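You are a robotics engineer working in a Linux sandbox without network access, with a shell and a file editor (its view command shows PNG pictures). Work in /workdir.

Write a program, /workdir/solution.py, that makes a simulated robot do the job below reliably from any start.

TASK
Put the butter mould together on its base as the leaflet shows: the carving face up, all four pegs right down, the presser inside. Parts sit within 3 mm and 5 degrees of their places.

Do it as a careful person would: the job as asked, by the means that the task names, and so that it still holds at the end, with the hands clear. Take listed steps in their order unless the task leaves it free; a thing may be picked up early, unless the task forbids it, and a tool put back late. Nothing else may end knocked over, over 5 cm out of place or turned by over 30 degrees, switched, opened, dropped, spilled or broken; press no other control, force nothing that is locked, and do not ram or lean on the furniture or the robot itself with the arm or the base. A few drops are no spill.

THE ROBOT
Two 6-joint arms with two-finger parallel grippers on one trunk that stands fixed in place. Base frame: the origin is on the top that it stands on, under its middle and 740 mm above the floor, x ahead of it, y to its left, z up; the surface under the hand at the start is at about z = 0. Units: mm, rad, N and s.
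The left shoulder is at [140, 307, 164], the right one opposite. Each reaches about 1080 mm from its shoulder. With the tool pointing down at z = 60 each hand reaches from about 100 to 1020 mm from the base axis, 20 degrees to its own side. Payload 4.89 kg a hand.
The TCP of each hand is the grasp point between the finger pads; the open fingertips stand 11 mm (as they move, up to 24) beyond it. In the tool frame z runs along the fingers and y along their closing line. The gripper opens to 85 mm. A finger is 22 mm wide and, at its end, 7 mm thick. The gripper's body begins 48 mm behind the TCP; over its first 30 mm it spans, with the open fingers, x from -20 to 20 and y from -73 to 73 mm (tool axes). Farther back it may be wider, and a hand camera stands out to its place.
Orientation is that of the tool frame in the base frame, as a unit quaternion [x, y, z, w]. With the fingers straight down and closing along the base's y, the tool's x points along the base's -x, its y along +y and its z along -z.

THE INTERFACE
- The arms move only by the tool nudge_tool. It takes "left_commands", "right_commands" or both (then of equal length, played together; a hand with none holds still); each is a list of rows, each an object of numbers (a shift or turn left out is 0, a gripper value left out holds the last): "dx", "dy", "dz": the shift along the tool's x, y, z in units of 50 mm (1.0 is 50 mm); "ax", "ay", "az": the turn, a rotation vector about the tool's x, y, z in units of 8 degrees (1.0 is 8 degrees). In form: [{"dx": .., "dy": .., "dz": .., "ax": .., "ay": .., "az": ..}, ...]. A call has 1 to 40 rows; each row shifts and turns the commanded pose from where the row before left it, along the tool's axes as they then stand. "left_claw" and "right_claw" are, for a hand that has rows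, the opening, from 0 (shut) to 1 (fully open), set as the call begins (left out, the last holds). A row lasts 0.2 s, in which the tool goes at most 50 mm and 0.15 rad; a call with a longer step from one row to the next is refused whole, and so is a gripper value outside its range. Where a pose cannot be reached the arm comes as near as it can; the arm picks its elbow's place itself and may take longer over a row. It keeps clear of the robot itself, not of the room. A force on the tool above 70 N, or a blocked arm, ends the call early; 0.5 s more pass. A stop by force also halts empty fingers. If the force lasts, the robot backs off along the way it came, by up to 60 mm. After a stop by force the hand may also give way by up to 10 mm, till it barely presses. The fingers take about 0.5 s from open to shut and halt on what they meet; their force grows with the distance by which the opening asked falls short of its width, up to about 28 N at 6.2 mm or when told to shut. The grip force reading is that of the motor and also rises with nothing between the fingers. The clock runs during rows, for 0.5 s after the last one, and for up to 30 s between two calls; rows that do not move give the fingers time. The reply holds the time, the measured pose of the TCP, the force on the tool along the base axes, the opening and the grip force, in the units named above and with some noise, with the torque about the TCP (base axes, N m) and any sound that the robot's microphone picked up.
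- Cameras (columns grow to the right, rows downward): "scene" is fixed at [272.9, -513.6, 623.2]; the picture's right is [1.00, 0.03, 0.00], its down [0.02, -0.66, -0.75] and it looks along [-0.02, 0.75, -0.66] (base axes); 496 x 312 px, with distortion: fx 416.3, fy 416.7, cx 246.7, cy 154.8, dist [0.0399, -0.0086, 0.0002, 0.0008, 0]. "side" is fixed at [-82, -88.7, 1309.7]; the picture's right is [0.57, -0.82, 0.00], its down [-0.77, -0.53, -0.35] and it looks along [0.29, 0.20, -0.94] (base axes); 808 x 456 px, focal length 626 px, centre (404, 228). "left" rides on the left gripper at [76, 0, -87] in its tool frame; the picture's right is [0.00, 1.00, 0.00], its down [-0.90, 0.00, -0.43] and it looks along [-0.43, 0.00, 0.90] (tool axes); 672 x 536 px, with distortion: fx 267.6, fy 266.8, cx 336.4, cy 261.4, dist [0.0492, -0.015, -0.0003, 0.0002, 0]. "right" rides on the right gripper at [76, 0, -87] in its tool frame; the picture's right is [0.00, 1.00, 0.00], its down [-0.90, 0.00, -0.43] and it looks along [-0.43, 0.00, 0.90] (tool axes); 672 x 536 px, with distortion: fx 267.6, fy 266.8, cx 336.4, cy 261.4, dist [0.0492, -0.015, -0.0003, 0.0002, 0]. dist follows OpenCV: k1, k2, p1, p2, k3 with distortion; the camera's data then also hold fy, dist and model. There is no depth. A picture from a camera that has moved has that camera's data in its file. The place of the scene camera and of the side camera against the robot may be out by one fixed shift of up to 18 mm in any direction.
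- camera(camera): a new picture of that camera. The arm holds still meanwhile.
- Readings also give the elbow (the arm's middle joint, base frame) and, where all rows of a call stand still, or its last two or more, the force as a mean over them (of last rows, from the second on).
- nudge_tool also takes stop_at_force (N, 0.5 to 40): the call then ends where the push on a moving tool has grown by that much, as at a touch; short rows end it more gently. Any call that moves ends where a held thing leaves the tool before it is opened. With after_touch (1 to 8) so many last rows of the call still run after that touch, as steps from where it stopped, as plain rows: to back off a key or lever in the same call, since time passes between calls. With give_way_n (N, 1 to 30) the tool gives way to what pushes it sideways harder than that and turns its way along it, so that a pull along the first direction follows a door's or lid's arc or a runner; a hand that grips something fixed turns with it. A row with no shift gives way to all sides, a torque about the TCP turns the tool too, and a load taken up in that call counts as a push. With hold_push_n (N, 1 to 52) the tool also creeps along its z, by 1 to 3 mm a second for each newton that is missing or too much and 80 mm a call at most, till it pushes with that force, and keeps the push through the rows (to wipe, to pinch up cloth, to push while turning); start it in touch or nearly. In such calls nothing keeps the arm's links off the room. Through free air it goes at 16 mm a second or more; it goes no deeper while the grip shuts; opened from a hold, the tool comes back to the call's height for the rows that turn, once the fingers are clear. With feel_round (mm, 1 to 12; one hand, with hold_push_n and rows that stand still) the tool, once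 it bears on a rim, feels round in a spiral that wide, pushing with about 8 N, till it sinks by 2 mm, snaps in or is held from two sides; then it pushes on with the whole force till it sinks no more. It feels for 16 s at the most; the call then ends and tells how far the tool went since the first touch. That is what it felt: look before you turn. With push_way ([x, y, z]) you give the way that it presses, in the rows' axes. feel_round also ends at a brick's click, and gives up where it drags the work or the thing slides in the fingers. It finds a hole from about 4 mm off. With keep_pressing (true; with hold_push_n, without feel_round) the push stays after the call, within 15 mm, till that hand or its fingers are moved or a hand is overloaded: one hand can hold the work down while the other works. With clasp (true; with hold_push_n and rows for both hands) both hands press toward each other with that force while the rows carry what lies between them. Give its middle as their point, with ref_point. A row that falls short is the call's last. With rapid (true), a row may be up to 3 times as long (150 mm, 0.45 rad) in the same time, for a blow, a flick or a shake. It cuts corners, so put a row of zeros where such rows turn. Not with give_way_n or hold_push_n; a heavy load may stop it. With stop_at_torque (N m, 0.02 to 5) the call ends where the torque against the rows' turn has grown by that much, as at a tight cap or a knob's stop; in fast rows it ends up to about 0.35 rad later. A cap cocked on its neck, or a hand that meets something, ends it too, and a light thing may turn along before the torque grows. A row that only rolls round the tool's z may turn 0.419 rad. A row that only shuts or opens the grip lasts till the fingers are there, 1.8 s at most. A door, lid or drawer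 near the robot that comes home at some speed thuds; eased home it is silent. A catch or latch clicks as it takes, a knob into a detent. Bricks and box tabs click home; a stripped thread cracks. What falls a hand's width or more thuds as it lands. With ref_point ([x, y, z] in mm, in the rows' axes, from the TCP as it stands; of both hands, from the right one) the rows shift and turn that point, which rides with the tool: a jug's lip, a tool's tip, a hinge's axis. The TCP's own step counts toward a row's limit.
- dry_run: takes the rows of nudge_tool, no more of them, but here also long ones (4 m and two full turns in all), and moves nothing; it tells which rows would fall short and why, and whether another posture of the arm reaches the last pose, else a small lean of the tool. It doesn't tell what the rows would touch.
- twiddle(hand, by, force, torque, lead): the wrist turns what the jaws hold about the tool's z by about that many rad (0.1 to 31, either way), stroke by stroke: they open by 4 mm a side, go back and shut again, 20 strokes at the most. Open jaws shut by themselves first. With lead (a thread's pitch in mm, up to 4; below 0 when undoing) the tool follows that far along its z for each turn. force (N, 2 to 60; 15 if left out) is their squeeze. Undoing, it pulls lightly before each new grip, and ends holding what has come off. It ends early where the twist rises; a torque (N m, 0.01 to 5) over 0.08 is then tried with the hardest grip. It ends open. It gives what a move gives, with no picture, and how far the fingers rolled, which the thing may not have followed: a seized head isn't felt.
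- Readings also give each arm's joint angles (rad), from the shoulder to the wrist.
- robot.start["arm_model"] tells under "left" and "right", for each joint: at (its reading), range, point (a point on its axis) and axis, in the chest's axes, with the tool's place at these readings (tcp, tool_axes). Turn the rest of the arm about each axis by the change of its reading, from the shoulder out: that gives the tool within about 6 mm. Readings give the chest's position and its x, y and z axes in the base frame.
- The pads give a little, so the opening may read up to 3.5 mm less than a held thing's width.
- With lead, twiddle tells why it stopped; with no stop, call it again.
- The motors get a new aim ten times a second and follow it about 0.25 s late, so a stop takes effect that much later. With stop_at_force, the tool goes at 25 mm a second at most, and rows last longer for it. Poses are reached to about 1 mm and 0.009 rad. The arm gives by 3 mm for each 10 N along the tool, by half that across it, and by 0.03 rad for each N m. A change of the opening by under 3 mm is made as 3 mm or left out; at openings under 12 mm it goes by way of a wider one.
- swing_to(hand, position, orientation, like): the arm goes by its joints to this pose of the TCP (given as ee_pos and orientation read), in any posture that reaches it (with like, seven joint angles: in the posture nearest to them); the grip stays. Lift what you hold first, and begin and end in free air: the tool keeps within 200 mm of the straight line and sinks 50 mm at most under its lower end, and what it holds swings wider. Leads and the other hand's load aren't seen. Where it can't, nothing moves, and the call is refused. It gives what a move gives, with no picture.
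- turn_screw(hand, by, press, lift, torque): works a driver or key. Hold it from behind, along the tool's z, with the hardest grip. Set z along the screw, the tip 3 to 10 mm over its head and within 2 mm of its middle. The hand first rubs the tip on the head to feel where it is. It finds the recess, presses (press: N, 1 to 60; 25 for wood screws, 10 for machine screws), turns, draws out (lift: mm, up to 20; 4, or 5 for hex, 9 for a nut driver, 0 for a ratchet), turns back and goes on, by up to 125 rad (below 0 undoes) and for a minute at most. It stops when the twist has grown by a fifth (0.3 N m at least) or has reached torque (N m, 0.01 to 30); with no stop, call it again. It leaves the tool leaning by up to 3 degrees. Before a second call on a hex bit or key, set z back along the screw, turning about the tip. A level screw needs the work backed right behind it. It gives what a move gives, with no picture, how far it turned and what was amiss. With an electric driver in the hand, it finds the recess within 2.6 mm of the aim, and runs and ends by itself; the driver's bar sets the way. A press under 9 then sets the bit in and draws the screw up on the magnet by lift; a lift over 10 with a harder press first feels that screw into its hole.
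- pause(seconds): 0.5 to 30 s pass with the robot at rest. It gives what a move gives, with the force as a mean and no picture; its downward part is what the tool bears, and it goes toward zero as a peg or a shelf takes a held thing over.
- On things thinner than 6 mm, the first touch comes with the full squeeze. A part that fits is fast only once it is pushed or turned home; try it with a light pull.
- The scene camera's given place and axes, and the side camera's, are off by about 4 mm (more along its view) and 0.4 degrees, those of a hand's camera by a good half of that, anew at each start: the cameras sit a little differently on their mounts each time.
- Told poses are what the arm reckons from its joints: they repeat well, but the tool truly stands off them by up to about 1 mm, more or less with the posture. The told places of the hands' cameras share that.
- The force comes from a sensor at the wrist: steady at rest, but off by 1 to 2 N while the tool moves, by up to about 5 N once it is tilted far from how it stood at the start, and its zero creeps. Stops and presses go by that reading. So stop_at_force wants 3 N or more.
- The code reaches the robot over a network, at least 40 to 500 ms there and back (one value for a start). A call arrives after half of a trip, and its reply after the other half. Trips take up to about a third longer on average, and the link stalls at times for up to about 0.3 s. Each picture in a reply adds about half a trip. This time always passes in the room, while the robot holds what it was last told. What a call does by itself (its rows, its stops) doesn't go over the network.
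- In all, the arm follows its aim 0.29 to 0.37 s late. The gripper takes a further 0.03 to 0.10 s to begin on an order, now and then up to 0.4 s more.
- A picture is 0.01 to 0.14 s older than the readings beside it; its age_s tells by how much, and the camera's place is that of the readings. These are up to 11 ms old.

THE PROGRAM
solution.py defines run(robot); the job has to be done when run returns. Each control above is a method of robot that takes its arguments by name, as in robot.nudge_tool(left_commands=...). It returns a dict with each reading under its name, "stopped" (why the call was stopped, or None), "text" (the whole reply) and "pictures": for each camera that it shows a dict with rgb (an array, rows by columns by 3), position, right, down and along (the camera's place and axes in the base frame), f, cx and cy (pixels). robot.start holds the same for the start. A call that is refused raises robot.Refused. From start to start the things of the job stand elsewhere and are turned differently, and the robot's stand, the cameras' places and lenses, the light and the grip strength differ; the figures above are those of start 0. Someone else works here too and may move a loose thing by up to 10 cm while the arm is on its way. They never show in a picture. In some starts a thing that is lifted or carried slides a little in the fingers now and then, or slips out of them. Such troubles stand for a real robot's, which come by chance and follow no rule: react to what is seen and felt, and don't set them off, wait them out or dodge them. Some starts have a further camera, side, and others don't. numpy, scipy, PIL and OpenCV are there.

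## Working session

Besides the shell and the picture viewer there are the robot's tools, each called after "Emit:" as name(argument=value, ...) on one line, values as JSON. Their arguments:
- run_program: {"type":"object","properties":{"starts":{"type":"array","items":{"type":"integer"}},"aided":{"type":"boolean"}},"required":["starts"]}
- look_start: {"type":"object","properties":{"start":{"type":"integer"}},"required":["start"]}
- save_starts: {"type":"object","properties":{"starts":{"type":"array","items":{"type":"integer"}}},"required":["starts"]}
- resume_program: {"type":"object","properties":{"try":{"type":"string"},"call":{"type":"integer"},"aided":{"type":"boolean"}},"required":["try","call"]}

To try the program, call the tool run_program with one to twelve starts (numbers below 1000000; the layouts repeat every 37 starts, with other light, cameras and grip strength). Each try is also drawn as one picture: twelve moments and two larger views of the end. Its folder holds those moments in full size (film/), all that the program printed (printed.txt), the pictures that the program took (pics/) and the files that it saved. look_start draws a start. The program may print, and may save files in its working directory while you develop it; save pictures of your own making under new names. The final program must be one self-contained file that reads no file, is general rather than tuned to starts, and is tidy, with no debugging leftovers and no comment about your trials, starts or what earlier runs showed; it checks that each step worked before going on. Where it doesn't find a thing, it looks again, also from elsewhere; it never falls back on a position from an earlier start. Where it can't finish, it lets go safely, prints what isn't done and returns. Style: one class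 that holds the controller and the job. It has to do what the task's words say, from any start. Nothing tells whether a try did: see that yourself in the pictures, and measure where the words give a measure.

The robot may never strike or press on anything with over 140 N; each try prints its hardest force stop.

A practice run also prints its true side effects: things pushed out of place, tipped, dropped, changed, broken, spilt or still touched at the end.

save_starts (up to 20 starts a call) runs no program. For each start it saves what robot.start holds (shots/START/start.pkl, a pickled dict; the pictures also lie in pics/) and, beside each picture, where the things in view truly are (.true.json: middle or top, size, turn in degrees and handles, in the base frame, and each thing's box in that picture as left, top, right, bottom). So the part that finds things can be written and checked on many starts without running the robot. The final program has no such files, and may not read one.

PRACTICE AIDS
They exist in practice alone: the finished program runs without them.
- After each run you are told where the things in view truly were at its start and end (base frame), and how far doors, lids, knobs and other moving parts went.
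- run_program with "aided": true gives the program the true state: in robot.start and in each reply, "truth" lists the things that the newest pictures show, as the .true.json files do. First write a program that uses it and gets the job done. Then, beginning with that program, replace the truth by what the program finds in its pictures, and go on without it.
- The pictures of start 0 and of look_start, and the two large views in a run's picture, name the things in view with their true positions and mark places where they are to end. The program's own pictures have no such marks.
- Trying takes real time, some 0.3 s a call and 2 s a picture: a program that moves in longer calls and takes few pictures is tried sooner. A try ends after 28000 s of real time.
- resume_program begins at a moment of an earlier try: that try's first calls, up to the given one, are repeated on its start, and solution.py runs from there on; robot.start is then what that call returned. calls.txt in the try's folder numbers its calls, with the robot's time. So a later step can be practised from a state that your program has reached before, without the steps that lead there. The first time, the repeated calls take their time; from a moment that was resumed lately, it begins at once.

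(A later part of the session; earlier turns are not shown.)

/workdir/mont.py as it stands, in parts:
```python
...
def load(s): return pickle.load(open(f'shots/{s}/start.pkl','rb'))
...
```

```bash
cd /workdir; cat > dev/fingers.py <<'EOF'
import pickle,numpy as np,cv2
from scipy.spatial.transform import Rotation as Rot
np.set_printoptions(suppress=True,linewidth=200,precision=2)
ims=[]
for s in range(12):
    st=pickle.load(open(f'shots/{s}/start.pkl','rb'))
    row=[]
    for h in('left','right'):
        c=st['pictures'][h]; R=Rot.from_quat(st[h+'_orientation']).as_matrix()
        Rc=np.array([c['right'],c['down'],c['along']]).T
        R0=np.array([[0,1,0],[-0.9026,0,-0.4305],[-0.4305,0,0.9026]]).T
        print(s,h,R.T@(c['position']-st[h+'_ee_pos']),np.degrees(Rot.from_matrix(R.T@Rc@R0.T).as_rotvec()),c['f'],c['cx'],c['cy'],c['dist'],end=' | ')
        g=c['rgb'][270:400,170:500,::-1]
        row.append(g)
    print()
    ims.append(np.hstack(row))
cv2.imwrite('a.png',np.hstack([np.vstack(ims[:6]),np.vstack(ims[6:])]))
EOF
python3 dev/fingers.py
```

```text
0 left [ 75.5   0.7 -87.5] [0.06 0.11 0.02] 267.6 336.4 261.4 [ 0.05 -0.01 -0.    0.    0.  ] | 0 right [ 75.23  -0.6  -85.25] [ 0.03  0.11 -0.02] 267.6 336.4 261.4 [ 0.05 -0.01 -0.    0.    0.  ] | 
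1 left [ 76.2   0.2 -87.3] [ 0.02  0.04 -0.03] 267.6 336.4 261.4 [ 0.05 -0.01 -0.    0.    0.  ] | 1 right [ 75.23   0.98 -85.55] [-0.06  0.08 -0.02] 267.6 336.4 261.4 [ 0.05 -0.01 -0.    0.    0.  ] | 
2 left [ 75.43  -0.7  -87.55] [-0.05  0.15  0.05] 267.6 336.4 261.4 [ 0.05 -0.01 -0.    0.    0.  ] | 2 right [ 76.4    0.45 -85.6 ] [-0.02  0.08  0.11] 267.6 336.4 261.4 [ 0.05 -0.01 -0.    0.    0.  ] | 
3 left [ 76.     0.33 -87.4 ] [-0.17 -0.03 -0.05] 267.6 336.4 261.4 [ 0.05 -0.01 -0.    0.    0.  ] | 3 right [ 74.8    0.28 -85.3 ] [-0.15  0.   -0.02] 267.6 336.4 261.4 [ 0.05 -0.01 -0.    0.    0.  ] | 
4 left [ 76.4   0.7 -87.4] [-0.08 -0.05 -0.01] 267.6 336.4 261.4 [ 0.05 -0.01 -0.    0.    0.  ] | 4 right [ 74.8    0.67 -85.3 ] [-0.09 -0.02 -0.02] 267.6 336.4 261.4 [ 0.05 -0.01 -0.    0.    0.  ] | 
5 left [ 76.   -0.6 -87.5] [-0.    0.09  0.09] 267.6 336.4 261.4 [ 0.05 -0.01 -0.    0.    0.  ] | 5 right [ 76.57   0.76 -85.25] [-0.01  0.03  0.05] 267.6 336.4 261.4 [ 0.05 -0.01 -0.    0.    0.  ] | 
6 left [ 75.1   0.6 -87.9] [-0.01 -0.03  0.01] 267.6 336.4 261.4 [ 0.05 -0.01 -0.    0.    0.  ] | 6 right [ 75.3   -0.73 -85.3 ] [ 0.04 -0.03  0.04] 267.6 336.4 261.4 [ 0.05 -0.01 -0.    0.    0.  ] | 
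7 left [ 75.98   0.45 -87.45] [0.07 0.05 0.01] 267.6 336.4 261.4 [ 0.05 -0.01 -0.    0.    0.  ] | 7 right [ 75.13   0.28 -85.65] [0.02 0.06 0.12] 267.6 336.4 261.4 [ 0.05 -0.01 -0.    0.    0.  ] | 
8 left [ 76.18  -0.7  -87.75] [-0.07  0.02  0.08] 267.6 336.4 261.4 [ 0.05 -0.01 -0.    0.    0.  ] | 8 right [ 76.23   0.35 -85.75] [-0.1   0.11  0.04] 267.6 336.4 261.4 [ 0.05 -0.01 -0.    0.    0.  ] | 
9 left [ 75.1   0.1 -87.6] [ 0.11 -0.07 -0.04] 267.6 336.4 261.4 [ 0.05 -0.01 -0.    0.    0.  ] | 9 right [ 75.9  -0.8 -85.7] [ 0.12 -0.03 -0.04] 267.6 336.4 261.4 [ 0.05 -0.01 -0.    0.    0.  ] | 
10 left [ 76.2    0.15 -87.3 ] [ 0.02 -0.01 -0.05] 267.6 336.4 261.4 [ 0.05 -0.01 -0.    0.    0.  ] | 10 right [ 75.1   0.7 -85.6] [ 0.05  0.01 -0.02] 267.6 336.4 261.4 [ 0.05 -0.01 -0.    0.    0.  ] | 
11 left [ 76.9   0.5 -87. ] [-0.07  0.07 -0.19] 267.6 336.4 261.4 [ 0.05 -0.01 -0.    0.    0.  ] | 11 right [ 75.83  -0.1  -85.35] [-0.01  0.08 -0.12] 267.6 336.4 261.4 [ 0.05 -0.01 -0.    0.    0.  ] | 
```

View /workdir/a.png

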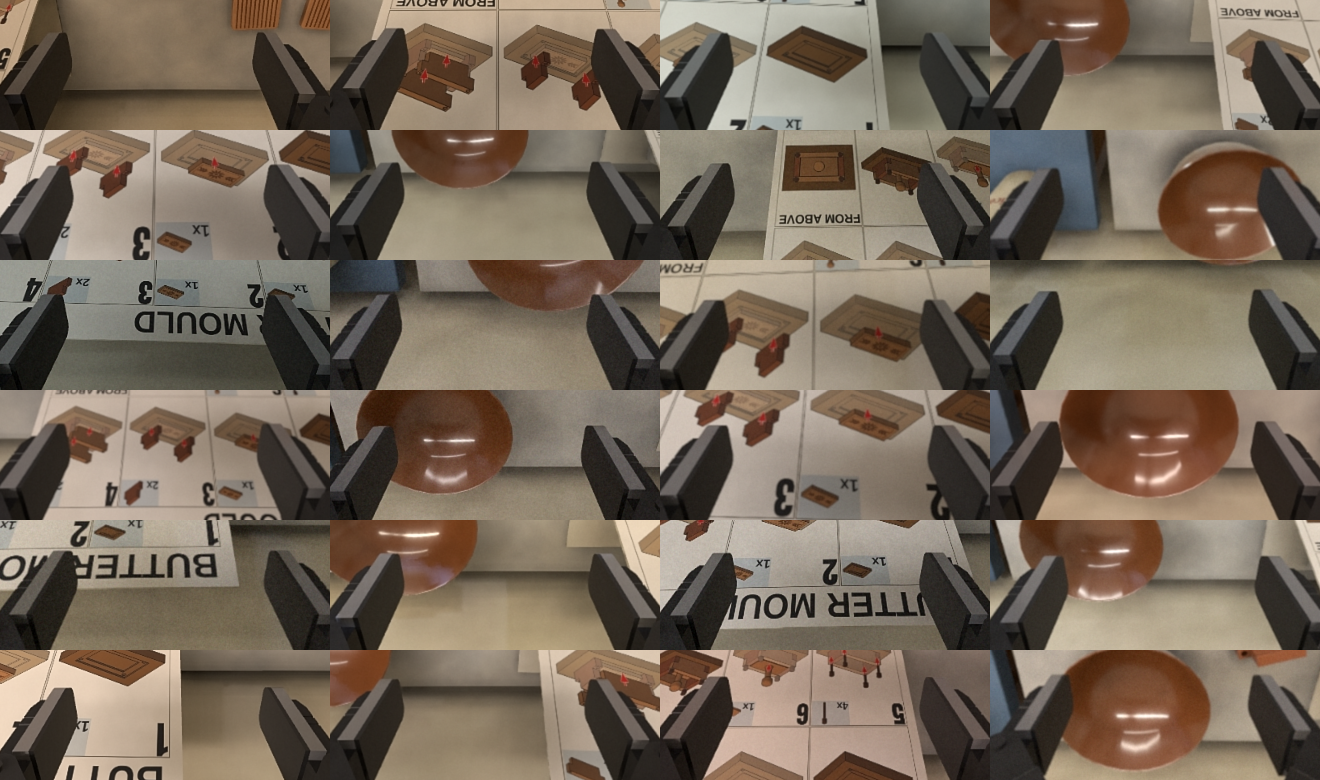

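```bash
cd /workdir; cat > dev/lib0.py <<'EOF'
import numpy as np, pickle, cv2
np.set_printoptions(suppress=True,linewidth=200,precision=2)
from scipy.spatial.transform import Rotation as Rot
def down(yaw,pitch=0):
    return Rot.from_euler('z',yaw).as_matrix()@Rot.from_euler('y',pitch).as_matrix()@np.diag([-1.,1,-1])
class Bot:
    def __init__(s,robot):
        s.r=robot; s.last=robot.start; s.n=0
        s.cmd={h:s.pose(h) for h in('left','right')}
    def pose(s,h):
        return np.array(s.last[h+'_ee_pos'],float),Rot.from_quat(s.last[h+'_orientation']).as_matrix()
    def rows(s,p,R,p1,R1,step=40,ang=0.12):
        rv=Rot.from_matrix(R.T@R1).as_rotvec()
        n=int(max(1,np.ceil(np.linalg.norm(p1-p)/step),np.ceil(np.linalg.norm(rv)/ang)))
        out=[]
        for i in range(n):
            Ri=R@Rot.from_rotvec(rv*i/n).as_matrix()
            d=Ri.T@(p1-p)/n/50; a=np.degrees(rv/n)/8
            out.append(dict(dx=d[0],dy=d[1],dz=d[2],ax=a[0],ay=a[1],az=a[2]))
        return [{k:float(v) for k,v in r.items()} for r in out]
    def move(s,h,p1,R1=None,step=40,claw=None,still=1,**kw):
        p,R=s.cmd[h]
        if R1 is None: R1=R
        p1=np.array(p1,float)
        rows=s.rows(p,R,p1,R1,step)+[{}]*still
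        if claw is not None: kw[h+'_claw']=claw
        while rows:
            s.last=s.r.nudge_tool(**{h+'_commands':rows[:40]},**kw); rows=rows[40:]
        p,R=s.pose(h)
        s.cmd[h]=(p1,R1)
        if s.last['stopped'] or np.linalg.norm(p-p1)>5: s.cmd[h]=(p,R)
        print('move',h,np.round(p1,1),'err',p-p1,np.round(np.degrees(Rot.from_matrix(R@R1.T).as_rotvec()),2),s.last['stopped'],s.last['t'],'F',s.last[h+'_ft_force'],'w',s.last[h+'_width'])
        return s.last
    def pic(s,c,name=None):
        o=s.r.camera(camera=c)
        p=o['pictures'][c]
        pickle.dump(dict(p,hand=c,**{k:v for k,v in s.last.items() if k!='pictures'}),open(f'{name or s.n}.pkl','wb')); s.n+=1
        return p
EOF
cat dev/lib0.py > solution.py; cat >> solution.py <<'EOF'
def run(robot):
    b=Bot(robot)
    T={}
    for t in robot.start['truth']: T.setdefault(t['name'],[]).append(t)
    def ring(h,name,t,z,zc,views):
        c=np.array(t['centre'],float); c[2]=zc
        for i,(yaw,pitch,dist,off) in enumerate(views):
            R=down(np.radians(yaw),np.radians(pitch))
            ray=np.array([-np.sin(np.radians(off)),0,np.cos(np.radians(off))])
            p=c-R@(np.array([76,0,-87])+ray*dist)
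            p0,R0=b.cmd[h]
            b.move(h,[*p0[:2],max(p0[2],z)]); b.move(h,[*p[:2],max(p[2],z)],R); b.move(h,p,R)
            b.pic(h,f'{name}{i}')
        p0,R0=b.cmd[h]
        b.move(h,[*p0[:2],200]); b.move(h,[*p0[:2],200],down(0))
    print(T)
    b.move('left',[450,500,350])
    b.move('right',[400,-200,300])
    V=[(0,0,170,15),(60,-15,170,20),(120,-20,170,20),(60,0,170,15),(-45,-25,170,22),(-90,0,170,15)]
    ring('right','presser',T['butter presser'][0],150,45,[(y,p,d+20,o) for y,p,d,o in V])
    ring('right','end',T['end board'][0],150,40,V)
    ring('right','block',T['peg block'][0],170,60,[(0,0,170,15),(0,-25,170,22),(45,-20,180,20),(-45,-20,180,20),(-90,0,180,15)])
    ring('right','base',T['mould base'][0],150,26,[(0,0,200,15),(60,-15,200,20),(120,-20,200,20),(90,0,160,15),(-45,-25,200,22),(-90,0,200,15)])
    b.move('right',[400,-300,300])
    ring('left','side',T['side board'][1],150,40,[(0,0,170,15),(60,-15,180,20),(90,0,170,15),(-45,-25,180,22),(-110,0,170,15)])
    ring('left','plate',T['carved plate'][0],150,14,[(0,0,170,15),(60,-15,180,20),(90,0,170,15),(-45,-10,180,22),(-110,0,170,15)])
EOF
```

```text
(no output)
```

Emit:
run_program(starts=[20], aided=true)

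```text
start 20: the program ran to its end; ended at 247 s after 147 calls; force stops 0; side effects: none; picture: runs/006_start20/film.png
truly, at the start (base frame, mm): mould base middle [293.0, 198.0, 13.0], turned 90.0 degrees; carved plate middle [200.0, 445.0, 7.0], turned -18.0 degrees; end board middle [258.0, -111.0, 28.0], turned 101.0 degrees; side board middle [440.0, 291.0, 28.0], turned -87.0 degrees; end board middle [136.0, 212.0, 28.0], turned -22.0 degrees; side board middle [428.0, 471.0, 28.0], turned 10.0 degrees; corner peg middle [446.0, 67.0, 49.0], turned -77.0 degrees; corner peg middle [457.0, 19.0, 49.0], turned -77.0 degrees; corner peg middle [469.0, -30.0, 49.0], turned -77.0 degrees; corner peg middle [481.0, -78.0, 49.0], turned -77.0 degrees; butter presser middle [125.0, -205.0, 42.0], turned 6.0 degrees; leaflet middle [644.0, 155.0, 133.0], turned -86.0 degrees; peg block middle [463.0, -6.0, 18.0], turned -77.0 degrees; buttermilk basin middle [650.0, -310.0, 43.0], turned -90.0 degrees; butter paddle middle [530.0, 624.0, 7.0], turned 93.0 degrees
truly, at the end (base frame, mm): mould base middle [293.0, 198.0, 13.0], turned 90.0 degrees; carved plate middle [200.0, 445.0, 7.0], turned -18.0 degrees; end board middle [258.0, -111.0, 28.0], turned 101.0 degrees; side board middle [440.0, 291.0, 28.0], turned -87.0 degrees; end board middle [136.0, 212.0, 28.0], turned -22.0 degrees; side board middle [428.0, 471.0, 28.0], turned 10.0 degrees; corner peg middle [446.0, 67.0, 49.0], turned -77.0 degrees; corner peg middle [457.0, 19.0, 49.0], turned -77.0 degrees; corner peg middle [469.0, -30.0, 49.0], turned -77.0 degrees; corner peg middle [481.0, -78.0, 49.0], turned -77.0 degrees; butter presser middle [125.0, -205.0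, 42.0], turned 6.0 degrees; buttermilk basin middle [650.0, -310.0, 43.0], turned -90.0 degrees; butter paddle middle [530.0, 624.0, 7.0], turned 93.0 degrees; peg block middle [463.0, -6.0, 18.0], turned -77.0 degrees; butter paddle middle [530.0, 738.0, 7.0], turned 86.0 degrees
8, 0.2] w 85.1
move left [409.6 489.4 116. ] err [ 0.38 -0.68  0.07] [-0.18 -0.05  0.05] None 205.6 F [0.4, 0.2, 0.8] w 85.1
move left [409.6 489.4 150. ] err [ 0.08 -0.18  0.7 ] [-0.18 -0.05  0.05] None 207.7 F [0.9, -0.4, 0.2] w 85.1
move left [417.1 440.9 150. ] err [ 0.14 -0.33  0.6 ] [ 0.07 -0.09 -0.2 ] None 211.2 F [0.2, 0.9, -0.7] w 85.1
move left [417.1 440.9 117.2] err [ 0.04 -0.33  0.69] [ 0.    0.   -0.11] None 212.7 F [0.6, 0.0, -0.2] w 85.1
move left [417.1 440.9 200. ] err [ 0.34 -0.33  0.9 ] [ 0.    0.   -0.11] None 215.2 F [0.7, 0.3, -0.5] w 85.1
move left [417.1 440.9 200. ] err [ 0.24 -0.33  0.5 ] [ 0.    0.   -0.23] None 219.7 F [0.7, 0.4, -0.5] w 85.1
move left [417.1 440.9 200. ] err [ 0.24 -0.33  0.5 ] [ 0.    0.   -0.34] None 221.2 F [0.9, 0.3, -0.6] w 85.1
move left [232. 445. 150.] err [33.1 -0.7  8.6] [ 0.   -0.11 -0.34] None 223.3 F [0.9, 0.2, -0.3] w 85.1
move left [232.  445.   91.2] err [32.4  -1.1  65.69] [ 0.    0.   -0.34] None 224.5 F [0.6, 0.7, -0.1] w 85.1
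move left [264.4 443.9 156.9] err [-0.1 -0.1  0. ] [0. 0. 0.] None 226.6 F [0.7, 0.7, -0.3] w 85.1
move left [196.3 438.7 150. ] err [67.06  5.64  6.7 ] [ -7.88  13.58 -59.42] None 227.8 F [0.4, 0.0, 0.1] w 85.1
move left [196.3 438.7  97.1] err [67.06  5.64 59.62] [ -7.88  13.58 -59.42] None 229.2 F [0.4, 0.1, 0.1] w 85.1
move left [263.4 444.3 156.7] err [0. 0. 0.] [0. 0. 0.] None 231.3 F [0.5, 0.0, 0.2] w 85.1
move left [200. 477. 150.] err [ 62.2 -32.1   6.8] [  0.     0.   -88.17] None 232.6 F [1.3, 0.4, 0.1] w 85.1
move left [200.  477.   91.2] err [ 61.1  -31.7   64.59] [  0.     0.   -86.68] None 233.8 F [0.2, 0.7, -0.2] w 85.1
move left [261.1 445.3 155.8] err [0.1 0.1 0.1] [0. 0. 0.] None 236.1 F [0.4, 0.5, -0.4] w 85.1
move left [196.2 448.8 150. ] err [65.04 -3.44  5.9 ] [ 3.66  9.63 48.2 ] None 237.4 F [0.4, 0.5, -0.4] w 85.1
move left [196.2 448.8  94.2] err [65.04 -3.44 61.73] [ 3.66  9.63 48.2 ] None 238.7 F [0.1, 0.1, -0.4] w 85.1
move left [261.2 445.4 155.9] err [0. 0. 0.] [0. 0. 0.] None 240.8 F [0.3, 0.7, -0.4] w 85.1
move left [189.1 414.9 150. ] err [72.14 30.47  5.9 ] [  0.     0.   113.32] None 242.1 F [0.4, 0.7, -0.3] w 85.1
move left [189.1 414.9  91.2] err [72.14 30.47 64.69] [  0.     0.   113.32] None 243.4 F [0.4, 0.7, -0.1] w 85.1
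move left [261.2 445.4 200. ] err [  0.    0.  -44.1] [0. 0. 0.] None 245.3 F [0.2, 0.2, -0.5] w 85.1
move left [261.2 445.4 200. ] err [  0.    0.  -44.1] [0.   0.   3.32] None 246.6 F [0.3, 0.6, -0.4] w 85.1
```

```bash
cd /workdir; cut -c1-170 runs/006*/printed.txt | awk 'NR>1' | awk '{print}' | sed -n '1,12p;95,104p'; ls runs/006*/; cd runs/006*/; python3 -c "
import pickle,cv2,numpy as np
print(pickle.load(open('plate0.pkl','rb'))['text'])
print(pickle.load(open('plate1.pkl','rb'))['text'])
n=[f'presser{i}' for i in range(6)]+[f'end{i}' for i in range(6)]+[f'block{i}' for i in range(5)]+[f'base{i}' for i in range(6)]+[f'side{i}' for i in range(5)]+['plate0','plate1']
im=[cv2.resize(pickle.load(open(k+'.pkl','rb'))['rgb'][:400,:,::-1],None,fx=.5,fy=.5,interpolation=cv2.INTER_AREA) for k in n]
cv2.imwrite('/workdir/a.jpg',np.vstack([np.hstack(im[i*5:i*5+5]) for i in range(6)]))
"
```

```text
move left [450. 500. 350.] err [-0.1 -0.5  0.6] [-0.11  0.    0.  ] None 2.1 F [0.4, 0.6, 0.2] w 85.1
move right [ 400. -200.  300.] err [ 0.2 -0.1 -0.4] [ 0.   -0.11  0.  ] None 4.5 F [0.5, 0.4, -0.4] w 85.1
move right [ 400. -200.  300.] err [ 0.3  0.  -0.5] [ 0.   -0.11  0.  ] None 5.9 F [0.7, 0.3, 0.0] w 85.1
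move right [ 151.8 -205.   150. ] err [ 0.48  0.2  -0.6 ] [ 0.   -0.11  0.  ] None 8.8 F [0.2, 0.0, 0.1] w 85.1
move right [ 151.8 -205.   141.5] err [ 0.58  0.1  -0.53] [0. 0. 0.] None 10.3 F [-0.1, -0.4, -0.9] w 85.1
move right [ 151.8 -205.   150. ] err [ 0.48 -0.1  -0.9 ] [0. 0. 0.] None 12.4 F [-1.0, 0.1, -0.6] w 85.1
move right [ 118.5 -216.3  150. ] err [14.33  4.4  -1.1 ] [ -3.39   5.62 -25.08] None 14.7 F [0.7, 0.1, -0.6] w 85.1
move right [ 118.5 -216.3  136.3] err [14.43  4.5  12.73] [ -3.39   5.62 -25.08] None 16.0 F [0.8, -0.3, -0.3] w 85.1
move right [ 132.9 -211.8  150. ] err [-0.3  0.   0. ] [0. 0. 0.] None 18.1 F [0.2, -0.2, -0.4] w 85.1
move right [ 135.5 -223.1  150. ] err [-2.88 11.35 -0.1 ] [-11.56   4.66 -84.21] None 19.4 F [0.6, -0.2, -0.6] w 85.1
move right [ 135.5 -223.1  134.8] err [-2.88 11.35 15.11] [-11.56   4.66 -84.21] None 20.8 F [0.5, -0.3, -1.0] w 85.1
move right [ 132.6 -211.8  150. ] err [ 0.   0.  -0.1] [0. 0. 0.] None 22.9 F [0.5, -0.2, -1.0] w 85.1
move left [417.1 440.9 117.2] err [ 0.04 -0.33  0.69] [ 0.    0.   -0.11] None 212.7 F [0.6, 0.0, -0.2] w 85.1
move left [417.1 440.9 200. ] err [ 0.34 -0.33  0.9 ] [ 0.    0.   -0.11] None 215.2 F [0.7, 0.3, -0.5] w 85.1
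move left [417.1 440.9 200. ] err [ 0.24 -0.33  0.5 ] [ 0.    0.   -0.23] None 219.7 F [0.7, 0.4, -0.5] w 85.1
move left [417.1 440.9 200. ] err [ 0.24 -0.33  0.5 ] [ 0.    0.   -0.34] None 221.2 F [0.9, 0.3, -0.6] w 85.1
move left [232. 445. 150.] err [33.1 -0.7  8.6] [ 0.   -0.11 -0.34] None 223.3 F [0.9, 0.2, -0.3] w 85.1
move left [232.  445.   91.2] err [32.4  -1.1  65.69] [ 0.    0.   -0.34] None 224.5 F [0.6, 0.7, -0.1] w 85.1
move left [264.4 443.9 156.9] err [-0.1 -0.1  0. ] [0. 0. 0.] None 226.6 F [0.7, 0.7, -0.3] w 85.1
move left [196.3 438.7 150. ] err [67.06  5.64  6.7 ] [ -7.88  13.58 -59.42] None 227.8 F [0.4, 0.0, 0.1] w 85.1
move left [196.3 438.7  97.1] err [67.06  5.64 59.62] [ -7.88  13.58 -59.42] None 229.2 F [0.4, 0.1, 0.1] w 85.1
move left [263.4 444.3 156.7] err [0. 0. 0.] [0. 0. 0.] None 231.3 F [0.5, 0.0, 0.2] w 85.1
base0.pkl
base1.pkl
base2.pkl
base3.pkl
base4.pkl
base5.pkl
block0.pkl
block1.pkl
block2.pkl
block3.pkl
block4.pkl
calls.txt
end0.pkl
end1.pkl
end2.pkl
end3.pkl
end4.pkl
end5.pkl
film
film.png
pics
plate0.pkl
plate1.pkl
plate2.pkl
plate3.pkl
plate4.pkl
presser0.pkl
presser1.pkl
presser2.pkl
presser3.pkl
presser4.pkl
presser5.pkl
printed.txt
side0.pkl
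side1.pkl
side2.pkl
side3.pkl
side4.pkl
solution.py
t: 224.5
left_ee_pos: [264.4, 443.9, 156.9]
left_orientation: [0.003, 1.0, 0.0, 0.0]
left_ft_force: [0.6, 0.7, -0.1]
left_wrist_torque: [-0.11, 0.1, 0.0]
left_width: 85.1
left_grasp_force: 0.1
left_joint angles: [-0.826, -0.908, 0.0, 2.546, 1.639, 1.571, -0.831]
left_elbow: [-161.9, 168.9, 424.9]
left hand out of reach, approached as far as the arm can: row 1 (row 1: the arm would meet the robot's body; short by 35.0 mm and 0.0 rad)
right_ee_pos: [399.2, -301.1, 300.1]
right_orientation: [-0.001, 1.0, -0.001, 0.0]
right_ft_force: [0.3, 0.1, -0.9]
right_wrist_torque: [-0.02, 0.04, -0.02]
right_width: 85.1
right_grasp_force: 0.0
right_joint angles: [-0.044, -0.38, 0.0, 1.993, 1.613, 1.573, -0.045]
right_elbow: [-97.9, -405.9, 559.1]
left joints allow a turn about the tool's z of: [0.349, -1.92]
chest position: [0.0, 0.0, 163.9]
chest axes: [[1.0, 0.0, 0.0], [0.0, 1.0, 0.0], [0.0, 0.0, 1.0]]
t: 229.2
left_ee_pos: [263.4, 444.3, 156.7]
left_orientation: [-0.002, 1.0, 0.0, 0.0]
left_ft_force: [0.4, 0.1, 0.1]
left_wrist_torque: [-0.02, 0.06, 0.01]
left_width: 85.1
left_grasp_force: 0.0
left_joint angles: [-0.831, -0.913, 0.0, 2.548, 1.635, 1.571, -0.827]
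left_elbow: [-161.9, 167.2, 423.9]
left hand out of reach, approached as far as the arm can: row 1 (row 1: the arm would meet the robot's body; short by 10.0 mm and 0.122 rad)
right_ee_pos: [399.3, -301.1, 300.1]
right_orientation: [-0.001, 1.0, -0.001, 0.0]
right_ft_force: [0.6, 0.1, -0.9]
right_wrist_torque: [-0.02, 0.08, -0.01]
right_width: 85.1
right_grasp_force: 0.1
right_joint angles: [-0.044, -0.38, 0.0, 1.993, 1.613, 1.573, -0.045]
right_elbow: [-97.9, -405.9, 559.1]
left joints allow a turn about the tool's z of: [0.349, -1.92]
chest position: [0.0, 0.0, 163.9]
chest axes: [[1.0, 0.0, 0.0], [0.0, 1.0, 0.0], [0.0, 0.0, 1.0]]
```

View /workdir/a.jpg

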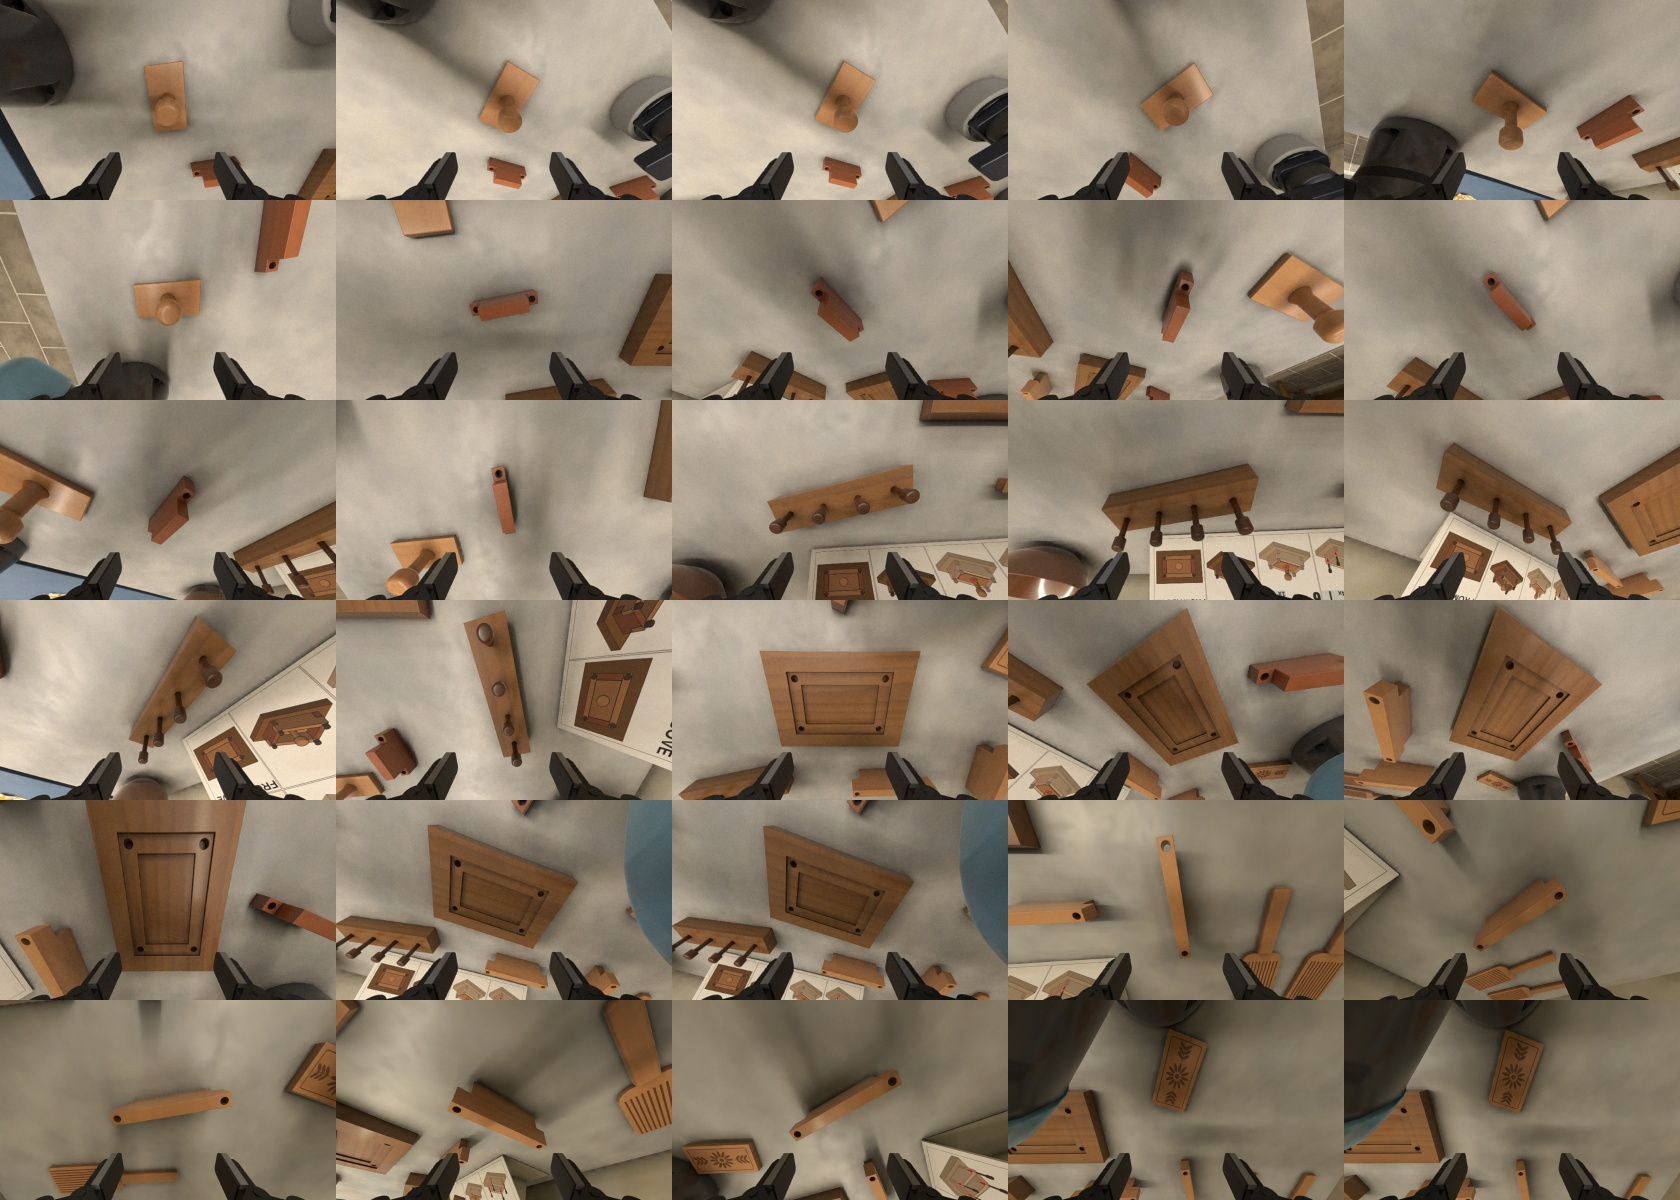

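```bash
cd /workdir; cat > dev/meas.py <<'EOF'
import numpy as np,cv2,pickle,sys
from scipy.spatial.transform import Rotation as Rot
from scipy.optimize import least_squares
from scipy.ndimage import gaussian_filter1d
np.set_printoptions(suppress=True,linewidth=200,precision=2)
def project(v,P,R=None,p=None):
    R=v['R'] if R is None else R; p=v['p'] if p is None else p
    q=(P-p)@R; x,y=q[:,0]/q[:,2],q[:,1]/q[:,2]; k1,k2,p1,p2,k3=v['dist']; r=x*x+y*y
    g=1+r*(k1+r*(k2+r*k3))
    return np.stack([v['f']*(x*g+2*p1*x*y+p2*(r+2*x*x))+v['cx'],v['fy']*(y*g+p1*(r+2*y*y)+2*p2*x*y)+v['cy']],1)
def load(f):
    v=pickle.load(open(f,'rb')); R=np.array([v['right'],v['down'],v['along']]).T
    u,_,w=np.linalg.svd(R); v['R']=u@w; v['p']=np.array(v['position']); v['img']=v['rgb'].astype(np.float32); return v
def seg(a,b,n):
    a,b=np.array(a,float),np.array(b,float); t=(np.arange(n)+1.)/(n+1)
    return a+t[:,None]*(b-a),np.tile((b-a)/np.linalg.norm(b-a),(n,1))
def rect(a,b,z,n=20):
    c=[(a,b,z),(-a,b,z),(-a,-b,z),(a,-b,z)]
    return [seg(c[i],c[(i+1)%4],n) for i in range(4)]
def circ(x,y,z,r,n=16):
    t=np.arange(n)*2*np.pi/n
    return [(np.stack([x+r*np.cos(t),y+r*np.sin(t),z+0*t],1),np.stack([-np.sin(t),np.cos(t),0*t],1))]
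def prism(prof,h,n=10):
    o=[]
    for i in range(len(prof)):
        (x,z),(x2,z2)=prof[i],prof[(i+1)%len(prof)]
        o+=[seg((x,-h,z),(x,h,z),5),seg((x,h,z),(x2,h,z2),n),seg((x,-h,z),(x2,-h,z2),n)]
    return o
def verts(a,b,z0,z1,n=5): return [seg((i*a,j*b,z0),(i*a,j*b,z1),n) for i in(1,-1) for j in(1,-1)]
def hidden(c,P,boxes,e=0.15):
    d=P-c; out=np.zeros(len(P),bool)
    for lo,hi in boxes:
        t0=(np.array(lo)+e-c)/d;t1=(np.array(hi)-e-c)/d
        a=np.minimum(t0,t1).max(1);b=np.maximum(t0,t1).min(1)
        out|=(a<b)&(a<1)
    return out
def base(g):
    e=rect(g['A'],g['B'],g['H'])+rect(g['A'],g['B'],0)+verts(g['A'],g['B'],0,g['H'])+rect(g['a1'],g['b1'],g['H'])+rect(g['a1'],g['b1'],g['z1'])+rect(g['a2'],g['b2'],g['z1'])+rect(g['a2'],g['b2'],g['z2'])
    for i in(1,-1):
        for j in(1,-1): e+=circ(i*g['hx'],j*g['hy'],g['z1'],g['r'])
    def ring(a,b,z): return [((a,-70,0),(100,70,z)),((-100,-70,0),(-a,70,z)),((-100,b,0),(100,70,z)),((-100,-70,0),(100,-b,z))]
    return e,[((-100,-70,0),(100,70,g['z2']))]+ring(g['a1'],g['b1'],g['H'])+ring(g['a2'],g['b2'],g['z1'])
def end(g):
    A,a,z,H,h=g['A'],g['a'],g['z'],g['H'],g['h']
    return prism([(A,0),(A,z),(a,z),(a,H),(-a,H),(-a,z),(-A,z),(-A,0)],h)+circ(g['hx'],0,z,g['r'])+circ(-g['hx'],0,z,g['r']),[((-A,-h,0),(A,h,z)),((-a,-h,0),(a,h,H))]
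def side(g):
    A,a,z,H,h=g['A'],g['a'],g['z'],g['H'],g['h']
    return prism([(a,0),(a,z),(A,z),(A,H),(-A,H),(-A,z),(-a,z),(-a,0)],h)+circ(g['hx'],0,H,g['r'])+circ(-g['hx'],0,H,g['r']),[((-A,-h,z),(A,h,H)),((-a,-h,0),(a,h,H))]
def slab(g):
    return rect(g['A'],g['B'],g['H'])+rect(g['A'],g['B'],0)+verts(g['A'],g['B'],0,g['H']),[((-g['A'],-g['B'],0),(g['A'],g['B'],g['H']))]
def find(v,uv,n,rad):
    s=np.arange(-rad-2,rad+2.01,0.25); t=np.stack([-n[:,1],n[:,0]],1)
    prof=0
    for k in(-1,0,1):
        q=(uv+k*t)[:,None]+s[None,:,None]*n[:,None]
        prof=prof+cv2.remap(v['img'],q[...,0].astype(np.float32),q[...,1].astype(np.float32),cv2.INTER_CUBIC)/3
    g=np.linalg.norm(gaussian_filter1d(prof,2,axis=1,order=1),axis=2)*4
    pk=np.zeros_like(g); pk[:,1:-1]=g[:,1:-1]*((g[:,1:-1]>=g[:,2:])&(g[:,1:-1]>g[:,:-2]))
    pk*=np.exp(-0.5*(s/rad)**2)*(abs(s)<=rad)
    i=np.clip(pk.argmax(1),1,len(s)-2); k=np.arange(len(i))
    a,b,c=g[k,i-1],g[k,i],g[k,i+1]
    off=s[i]+0.25*0.5*(a-c)/np.minimum(a-2*b+c,-1e-6)
    return off,b*(pk[k,i]>0)
def fit(files,model,g0,free,pose,name,rads=(7,5,3,2,1.5,1.2),lock=(),pp=0.0):
    V=[load(f) for f in files]; g=dict(g0)
    Rz=Rot.from_euler('z',pose[2],degrees=True).as_matrix(); o=np.array([pose[0],pose[1],0.])
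    for v in V: v['R']=Rz.T@v['R']; v['p']=Rz.T@(v['p']-o); v['cx']+=pp; v['cy']+=pp
    x=np.r_[[g[k] for k in free],np.zeros(9+6*len(V))]; nf=len(free)
    def cams(x):
        m=x[nf:nf+6]; ob=x[nf+6:nf+9]; Ro=Rot.from_euler('z',ob[2]/100).as_matrix(); out=[]
        for i,v in enumerate(V):
            w=m+x[nf+9+6*i:nf+15+6*i]
            out.append((Ro@v['R']@Rot.from_rotvec(w[3:]/500).as_matrix(),Ro@(v['p']+v['R']@w[:3])+[ob[0],ob[1],0]))
        return out
    def geo(x):
        gg=dict(g,**dict(zip(free,x[:nf]))); e,b=model(gg)
        return np.vstack([a for a,_ in e]),np.vstack([a for _,a in e]),b
    for it,rad in enumerate(rads):
        P,T,B=geo(x); obs=[]
        for v,(R,p) in zip(V,cams(x)):
            uv=project(v,P,R,p); t=project(v,P+0.1*T,R,p)-uv; L=np.linalg.norm(t,axis=1); t/=L[:,None]; n=np.stack([t[:,1],-t[:,0]],1)
            ok=~hidden(p,P,B)&(uv[:,0]>8)&(uv[:,0]<664)&(uv[:,1]>8)&(uv[:,1]<420)&((uv[:,1]<292)|(abs(uv[:,0]-336)<78))&(L>0.03)
            off,st=find(v,uv,n,rad); ok&=st>4
            obs.append((ok,uv[ok]+off[ok,None]*n[ok],n[ok],np.minimum(st[ok]/15,1)))
        def res(x):
            P,T,B=geo(x); r=[]
            for v,(R,p),(ok,q,n,w) in zip(V,cams(x),obs): r.append(((project(v,P[ok],R,p)-q)*n).sum(1)*w/(0.2*rad))
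            return np.concatenate(r+[x[nf:nf+6]/2,x[nf+9:]/0.3,(x[:nf]-[g0[k] for k in free])*(30 if it<2 else 0.3)])
        x=least_squares(res,x,loss='soft_l1').x
    print(name,{k:round(float(a),2) for k,a in zip(free,x)},'mount',x[nf:nf+6],'obj',x[nf+6:nf+9],'med',np.median(abs(res(x)))*0.2*rad)
    print(x[nf+9:].reshape(-1,6))
    ims=[]
    P,T,B=geo(x)
    for v,(R,p),(ok,q,n,w) in zip(V,cams(x),obs):
        uv=project(v,P[ok],R,p)-pp; c=uv.mean(0).astype(int); S=3; x0,y0=np.clip(c[0]-110,0,450),np.clip(c[1]-100,0,330)
        im=cv2.resize(v['rgb'][y0:y0+200,x0:x0+220,::-1],None,fx=S,fy=S,interpolation=cv2.INTER_CUBIC)
        for a in uv: cv2.circle(im,tuple(np.round(((a-[x0,y0]+.5)*S-.5)*16).astype(int)),12,(0,255,0),-1,cv2.LINE_AA,4)
        ims.append(im)
    cv2.imwrite(f'{name}.png',np.hstack(ims[:3]))
    return V,cams(x)
if __name__=='__main__':
    D='runs/006_start20/'
    for pp in(0,-0.5):
        fit([D+f'base{i}.pkl' for i in range(5)],base,dict(A=100,B=70,H=26,a1=71.5,b1=46.5,z1=23,a2=55,b2=30,z2=20,hx=63,hy=38,r=4.6),['A','B','H','a1','b1','z1','a2','b2','z2','hx','hy','r'],(293,198,90),'base',pp=pp)
    fit([D+f'end{i}.pkl' for i in range(6)],end,dict(A=46,a=30,z=27.5,H=55,h=8,hx=38,r=4.6),['A','a','z','H','h','hx','r'],(258,-111,101),'end')
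    fit([D+f'side{i}.pkl' for i in range(5)],side,dict(A=71,a=55,z=27.5,H=55,h=8,hx=63,r=4.6),['A','a','z','H','h','hx','r'],(428,471,10),'side')
    fit([D+f'presser{i}.pkl' for i in (0,1,3,4,5)],slab,dict(A=54,B=29,H=12),['A','B','H'],(125,-205,6),'presser')
    fit([D+f'block{i}.pkl' for i in range(5)],slab,dict(A=100,B=25,H=36),['A','B','H'],(463,-6,-77),'block')
EOF
time python3 dev/meas.py
```

```text
base {'A': 99.74, 'B': 69.8, 'H': 25.29, 'a1': 71.66, 'b1': 46.71, 'z1': 21.47, 'a2': 55.06, 'b2': 30.16, 'z2': 21.3, 'hx': 62.86, 'hy': 37.93, 'r': 4.56} mount [ 1.33  0.6  -2.34  1.44 -1.6   3.71] obj [1.27 0.62 0.77] med 0.13237924539595686
[[ 0.05 -0.13  0.02  0.4  -0.2   0.04]
 [ 0.03  0.07 -0.12 -0.03  0.26  0.17]
 [-0.05  0.24  0.03 -0.49  0.31  0.13]
 [-0.01 -0.26 -0.16 -0.02 -0.01 -0.1 ]
 [-0.    0.08  0.2   0.1  -0.6  -0.22]]
base {'A': 99.9, 'B': 69.93, 'H': 25.25, 'a1': 71.78, 'b1': 46.8, 'z1': 21.43, 'a2': 55.16, 'b2': 30.21, 'z2': 21.27, 'hx': 62.97, 'hy': 38.0, 'r': 4.57} mount [ 1.    0.59 -2.56  2.19 -1.64  3.02] obj [1.28 0.7  0.59] med 0.1305736631922146
[[ 0.04 -0.12  0.05  0.29 -0.04 -0.03]
 [ 0.09  0.12 -0.13  0.12  0.01  0.21]
 [-0.09  0.3  -0.06 -0.15  0.32  0.14]
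 [-0.   -0.28 -0.1  -0.06  0.03 -0.01]
 [-0.02 -0.    0.25 -0.11 -0.43 -0.3 ]]
end {'A': 45.52, 'a': 29.21, 'z': 26.76, 'H': 54.51, 'h': 7.87, 'hx': 37.76, 'r': 4.41} mount [ 0.12  0.74 -1.81  1.78  2.4  -0.25] obj [ 1.42  0.16 -0.54] med 0.16086604206192254
[[ 0.04 -0.16 -0.05  0.1   0.   -0.21]
 [-0.06  0.31 -0.01  0.04  0.08  0.14]
 [ 0.08  0.21 -0.46 -0.05  0.34 -0.18]
 [-0.08 -0.57  0.66  0.1   0.01  0.23]
 [-0.03  0.57 -0.21  0.03 -0.1  -0.3 ]
 [ 0.05 -0.37  0.23 -0.24 -0.22  0.35]]
side {'A': 70.45, 'a': 54.19, 'z': 27.68, 'H': 54.39, 'h': 7.77, 'hx': 62.63, 'r': 4.41} mount [-1.34 -2.45 -0.53 -2.22  2.19 -1.77] obj [-0.23 -0.15 -0.14] med 0.10756104807899
[[-0.06  0.06  0.17 -0.18 -0.05  0.15]
 [-0.06  0.02  0.06  0.11 -0.3  -0.04]
 [ 0.08  0.04 -0.3   0.26  0.15 -0.3 ]
 [-0.01 -0.11 -0.14  0.09 -0.08  0.1 ]
 [ 0.01 -0.04  0.13 -0.64  0.39 -0.01]]
presser {'A': 53.63, 'B': 28.5, 'H': 10.75} mount [-0.26 -0.27 -1.7   0.08  2.    2.36] obj [ 0.2   1.23 -0.13] med 0.2085565102100473
[[-0.18  0.04 -0.06 -0.02  0.02 -0.13]
 [-0.01 -0.11  0.48  0.18  0.12 -0.  ]
 [ 0.12  0.06 -0.38 -0.01  0.15 -1.21]
 [-0.01  0.4  -0.19 -0.18 -0.4   1.14]
 [ 0.06 -0.39  0.22  0.03  0.    0.19]]
block {'A': 98.79, 'B': 24.7, 'H': 35.24} mount [ 0.53 -0.22 -0.4   0.38  0.73  1.29] obj [-0.51 -0.32 -0.75] med 0.08817932022237865
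[[-0.04 -0.17 -0.26 -0.05 -0.05 -0.03]
 [-0.14  0.4  -0.04  0.15 -0.03 -0.24]
 [ 0.2   0.11  0.06  0.09  0.13 -0.02]
 [-0.19 -0.03  0.21 -0.51  0.01  0.14]
 [ 0.21 -0.21 -0.    0.1  -0.03  0.15]]
real	0m8.706s
user	0m16.560s
sys	0m0.168s
```

View /workdir/base.png

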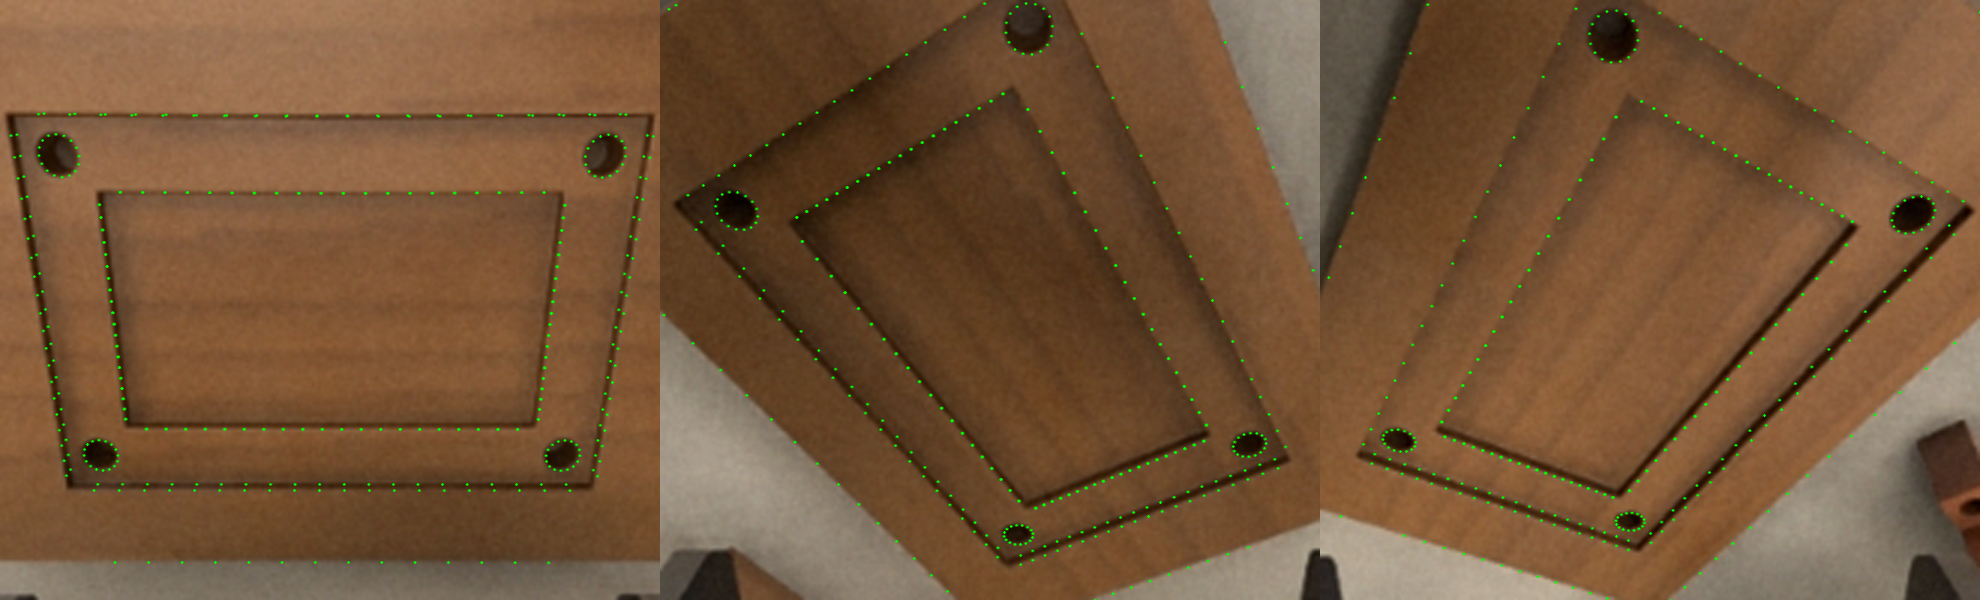

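```bash
cd /workdir; python3 -c "
import pickle,cv2,numpy as np
def c(f,x,y,w,h,s):
    return cv2.resize(pickle.load(open('runs/006_start20/'+f+'.pkl','rb'))['rgb'][y:y+h,x:x+w,::-1],None,fx=s,fy=s,interpolation=cv2.INTER_CUBIC)
cv2.imwrite('a.png',np.vstack([np.hstack([c('presser4',250,130,160,180,4),c('end2',490,90,160,180,4),c('end4',0,60,160,180,4)]),np.hstack([c('base4',10,230,160,180,4),c('base3',490,160,160,180,4),c('block1',380,120,160,180,4)])]))
"
```

```text
(no output)
```

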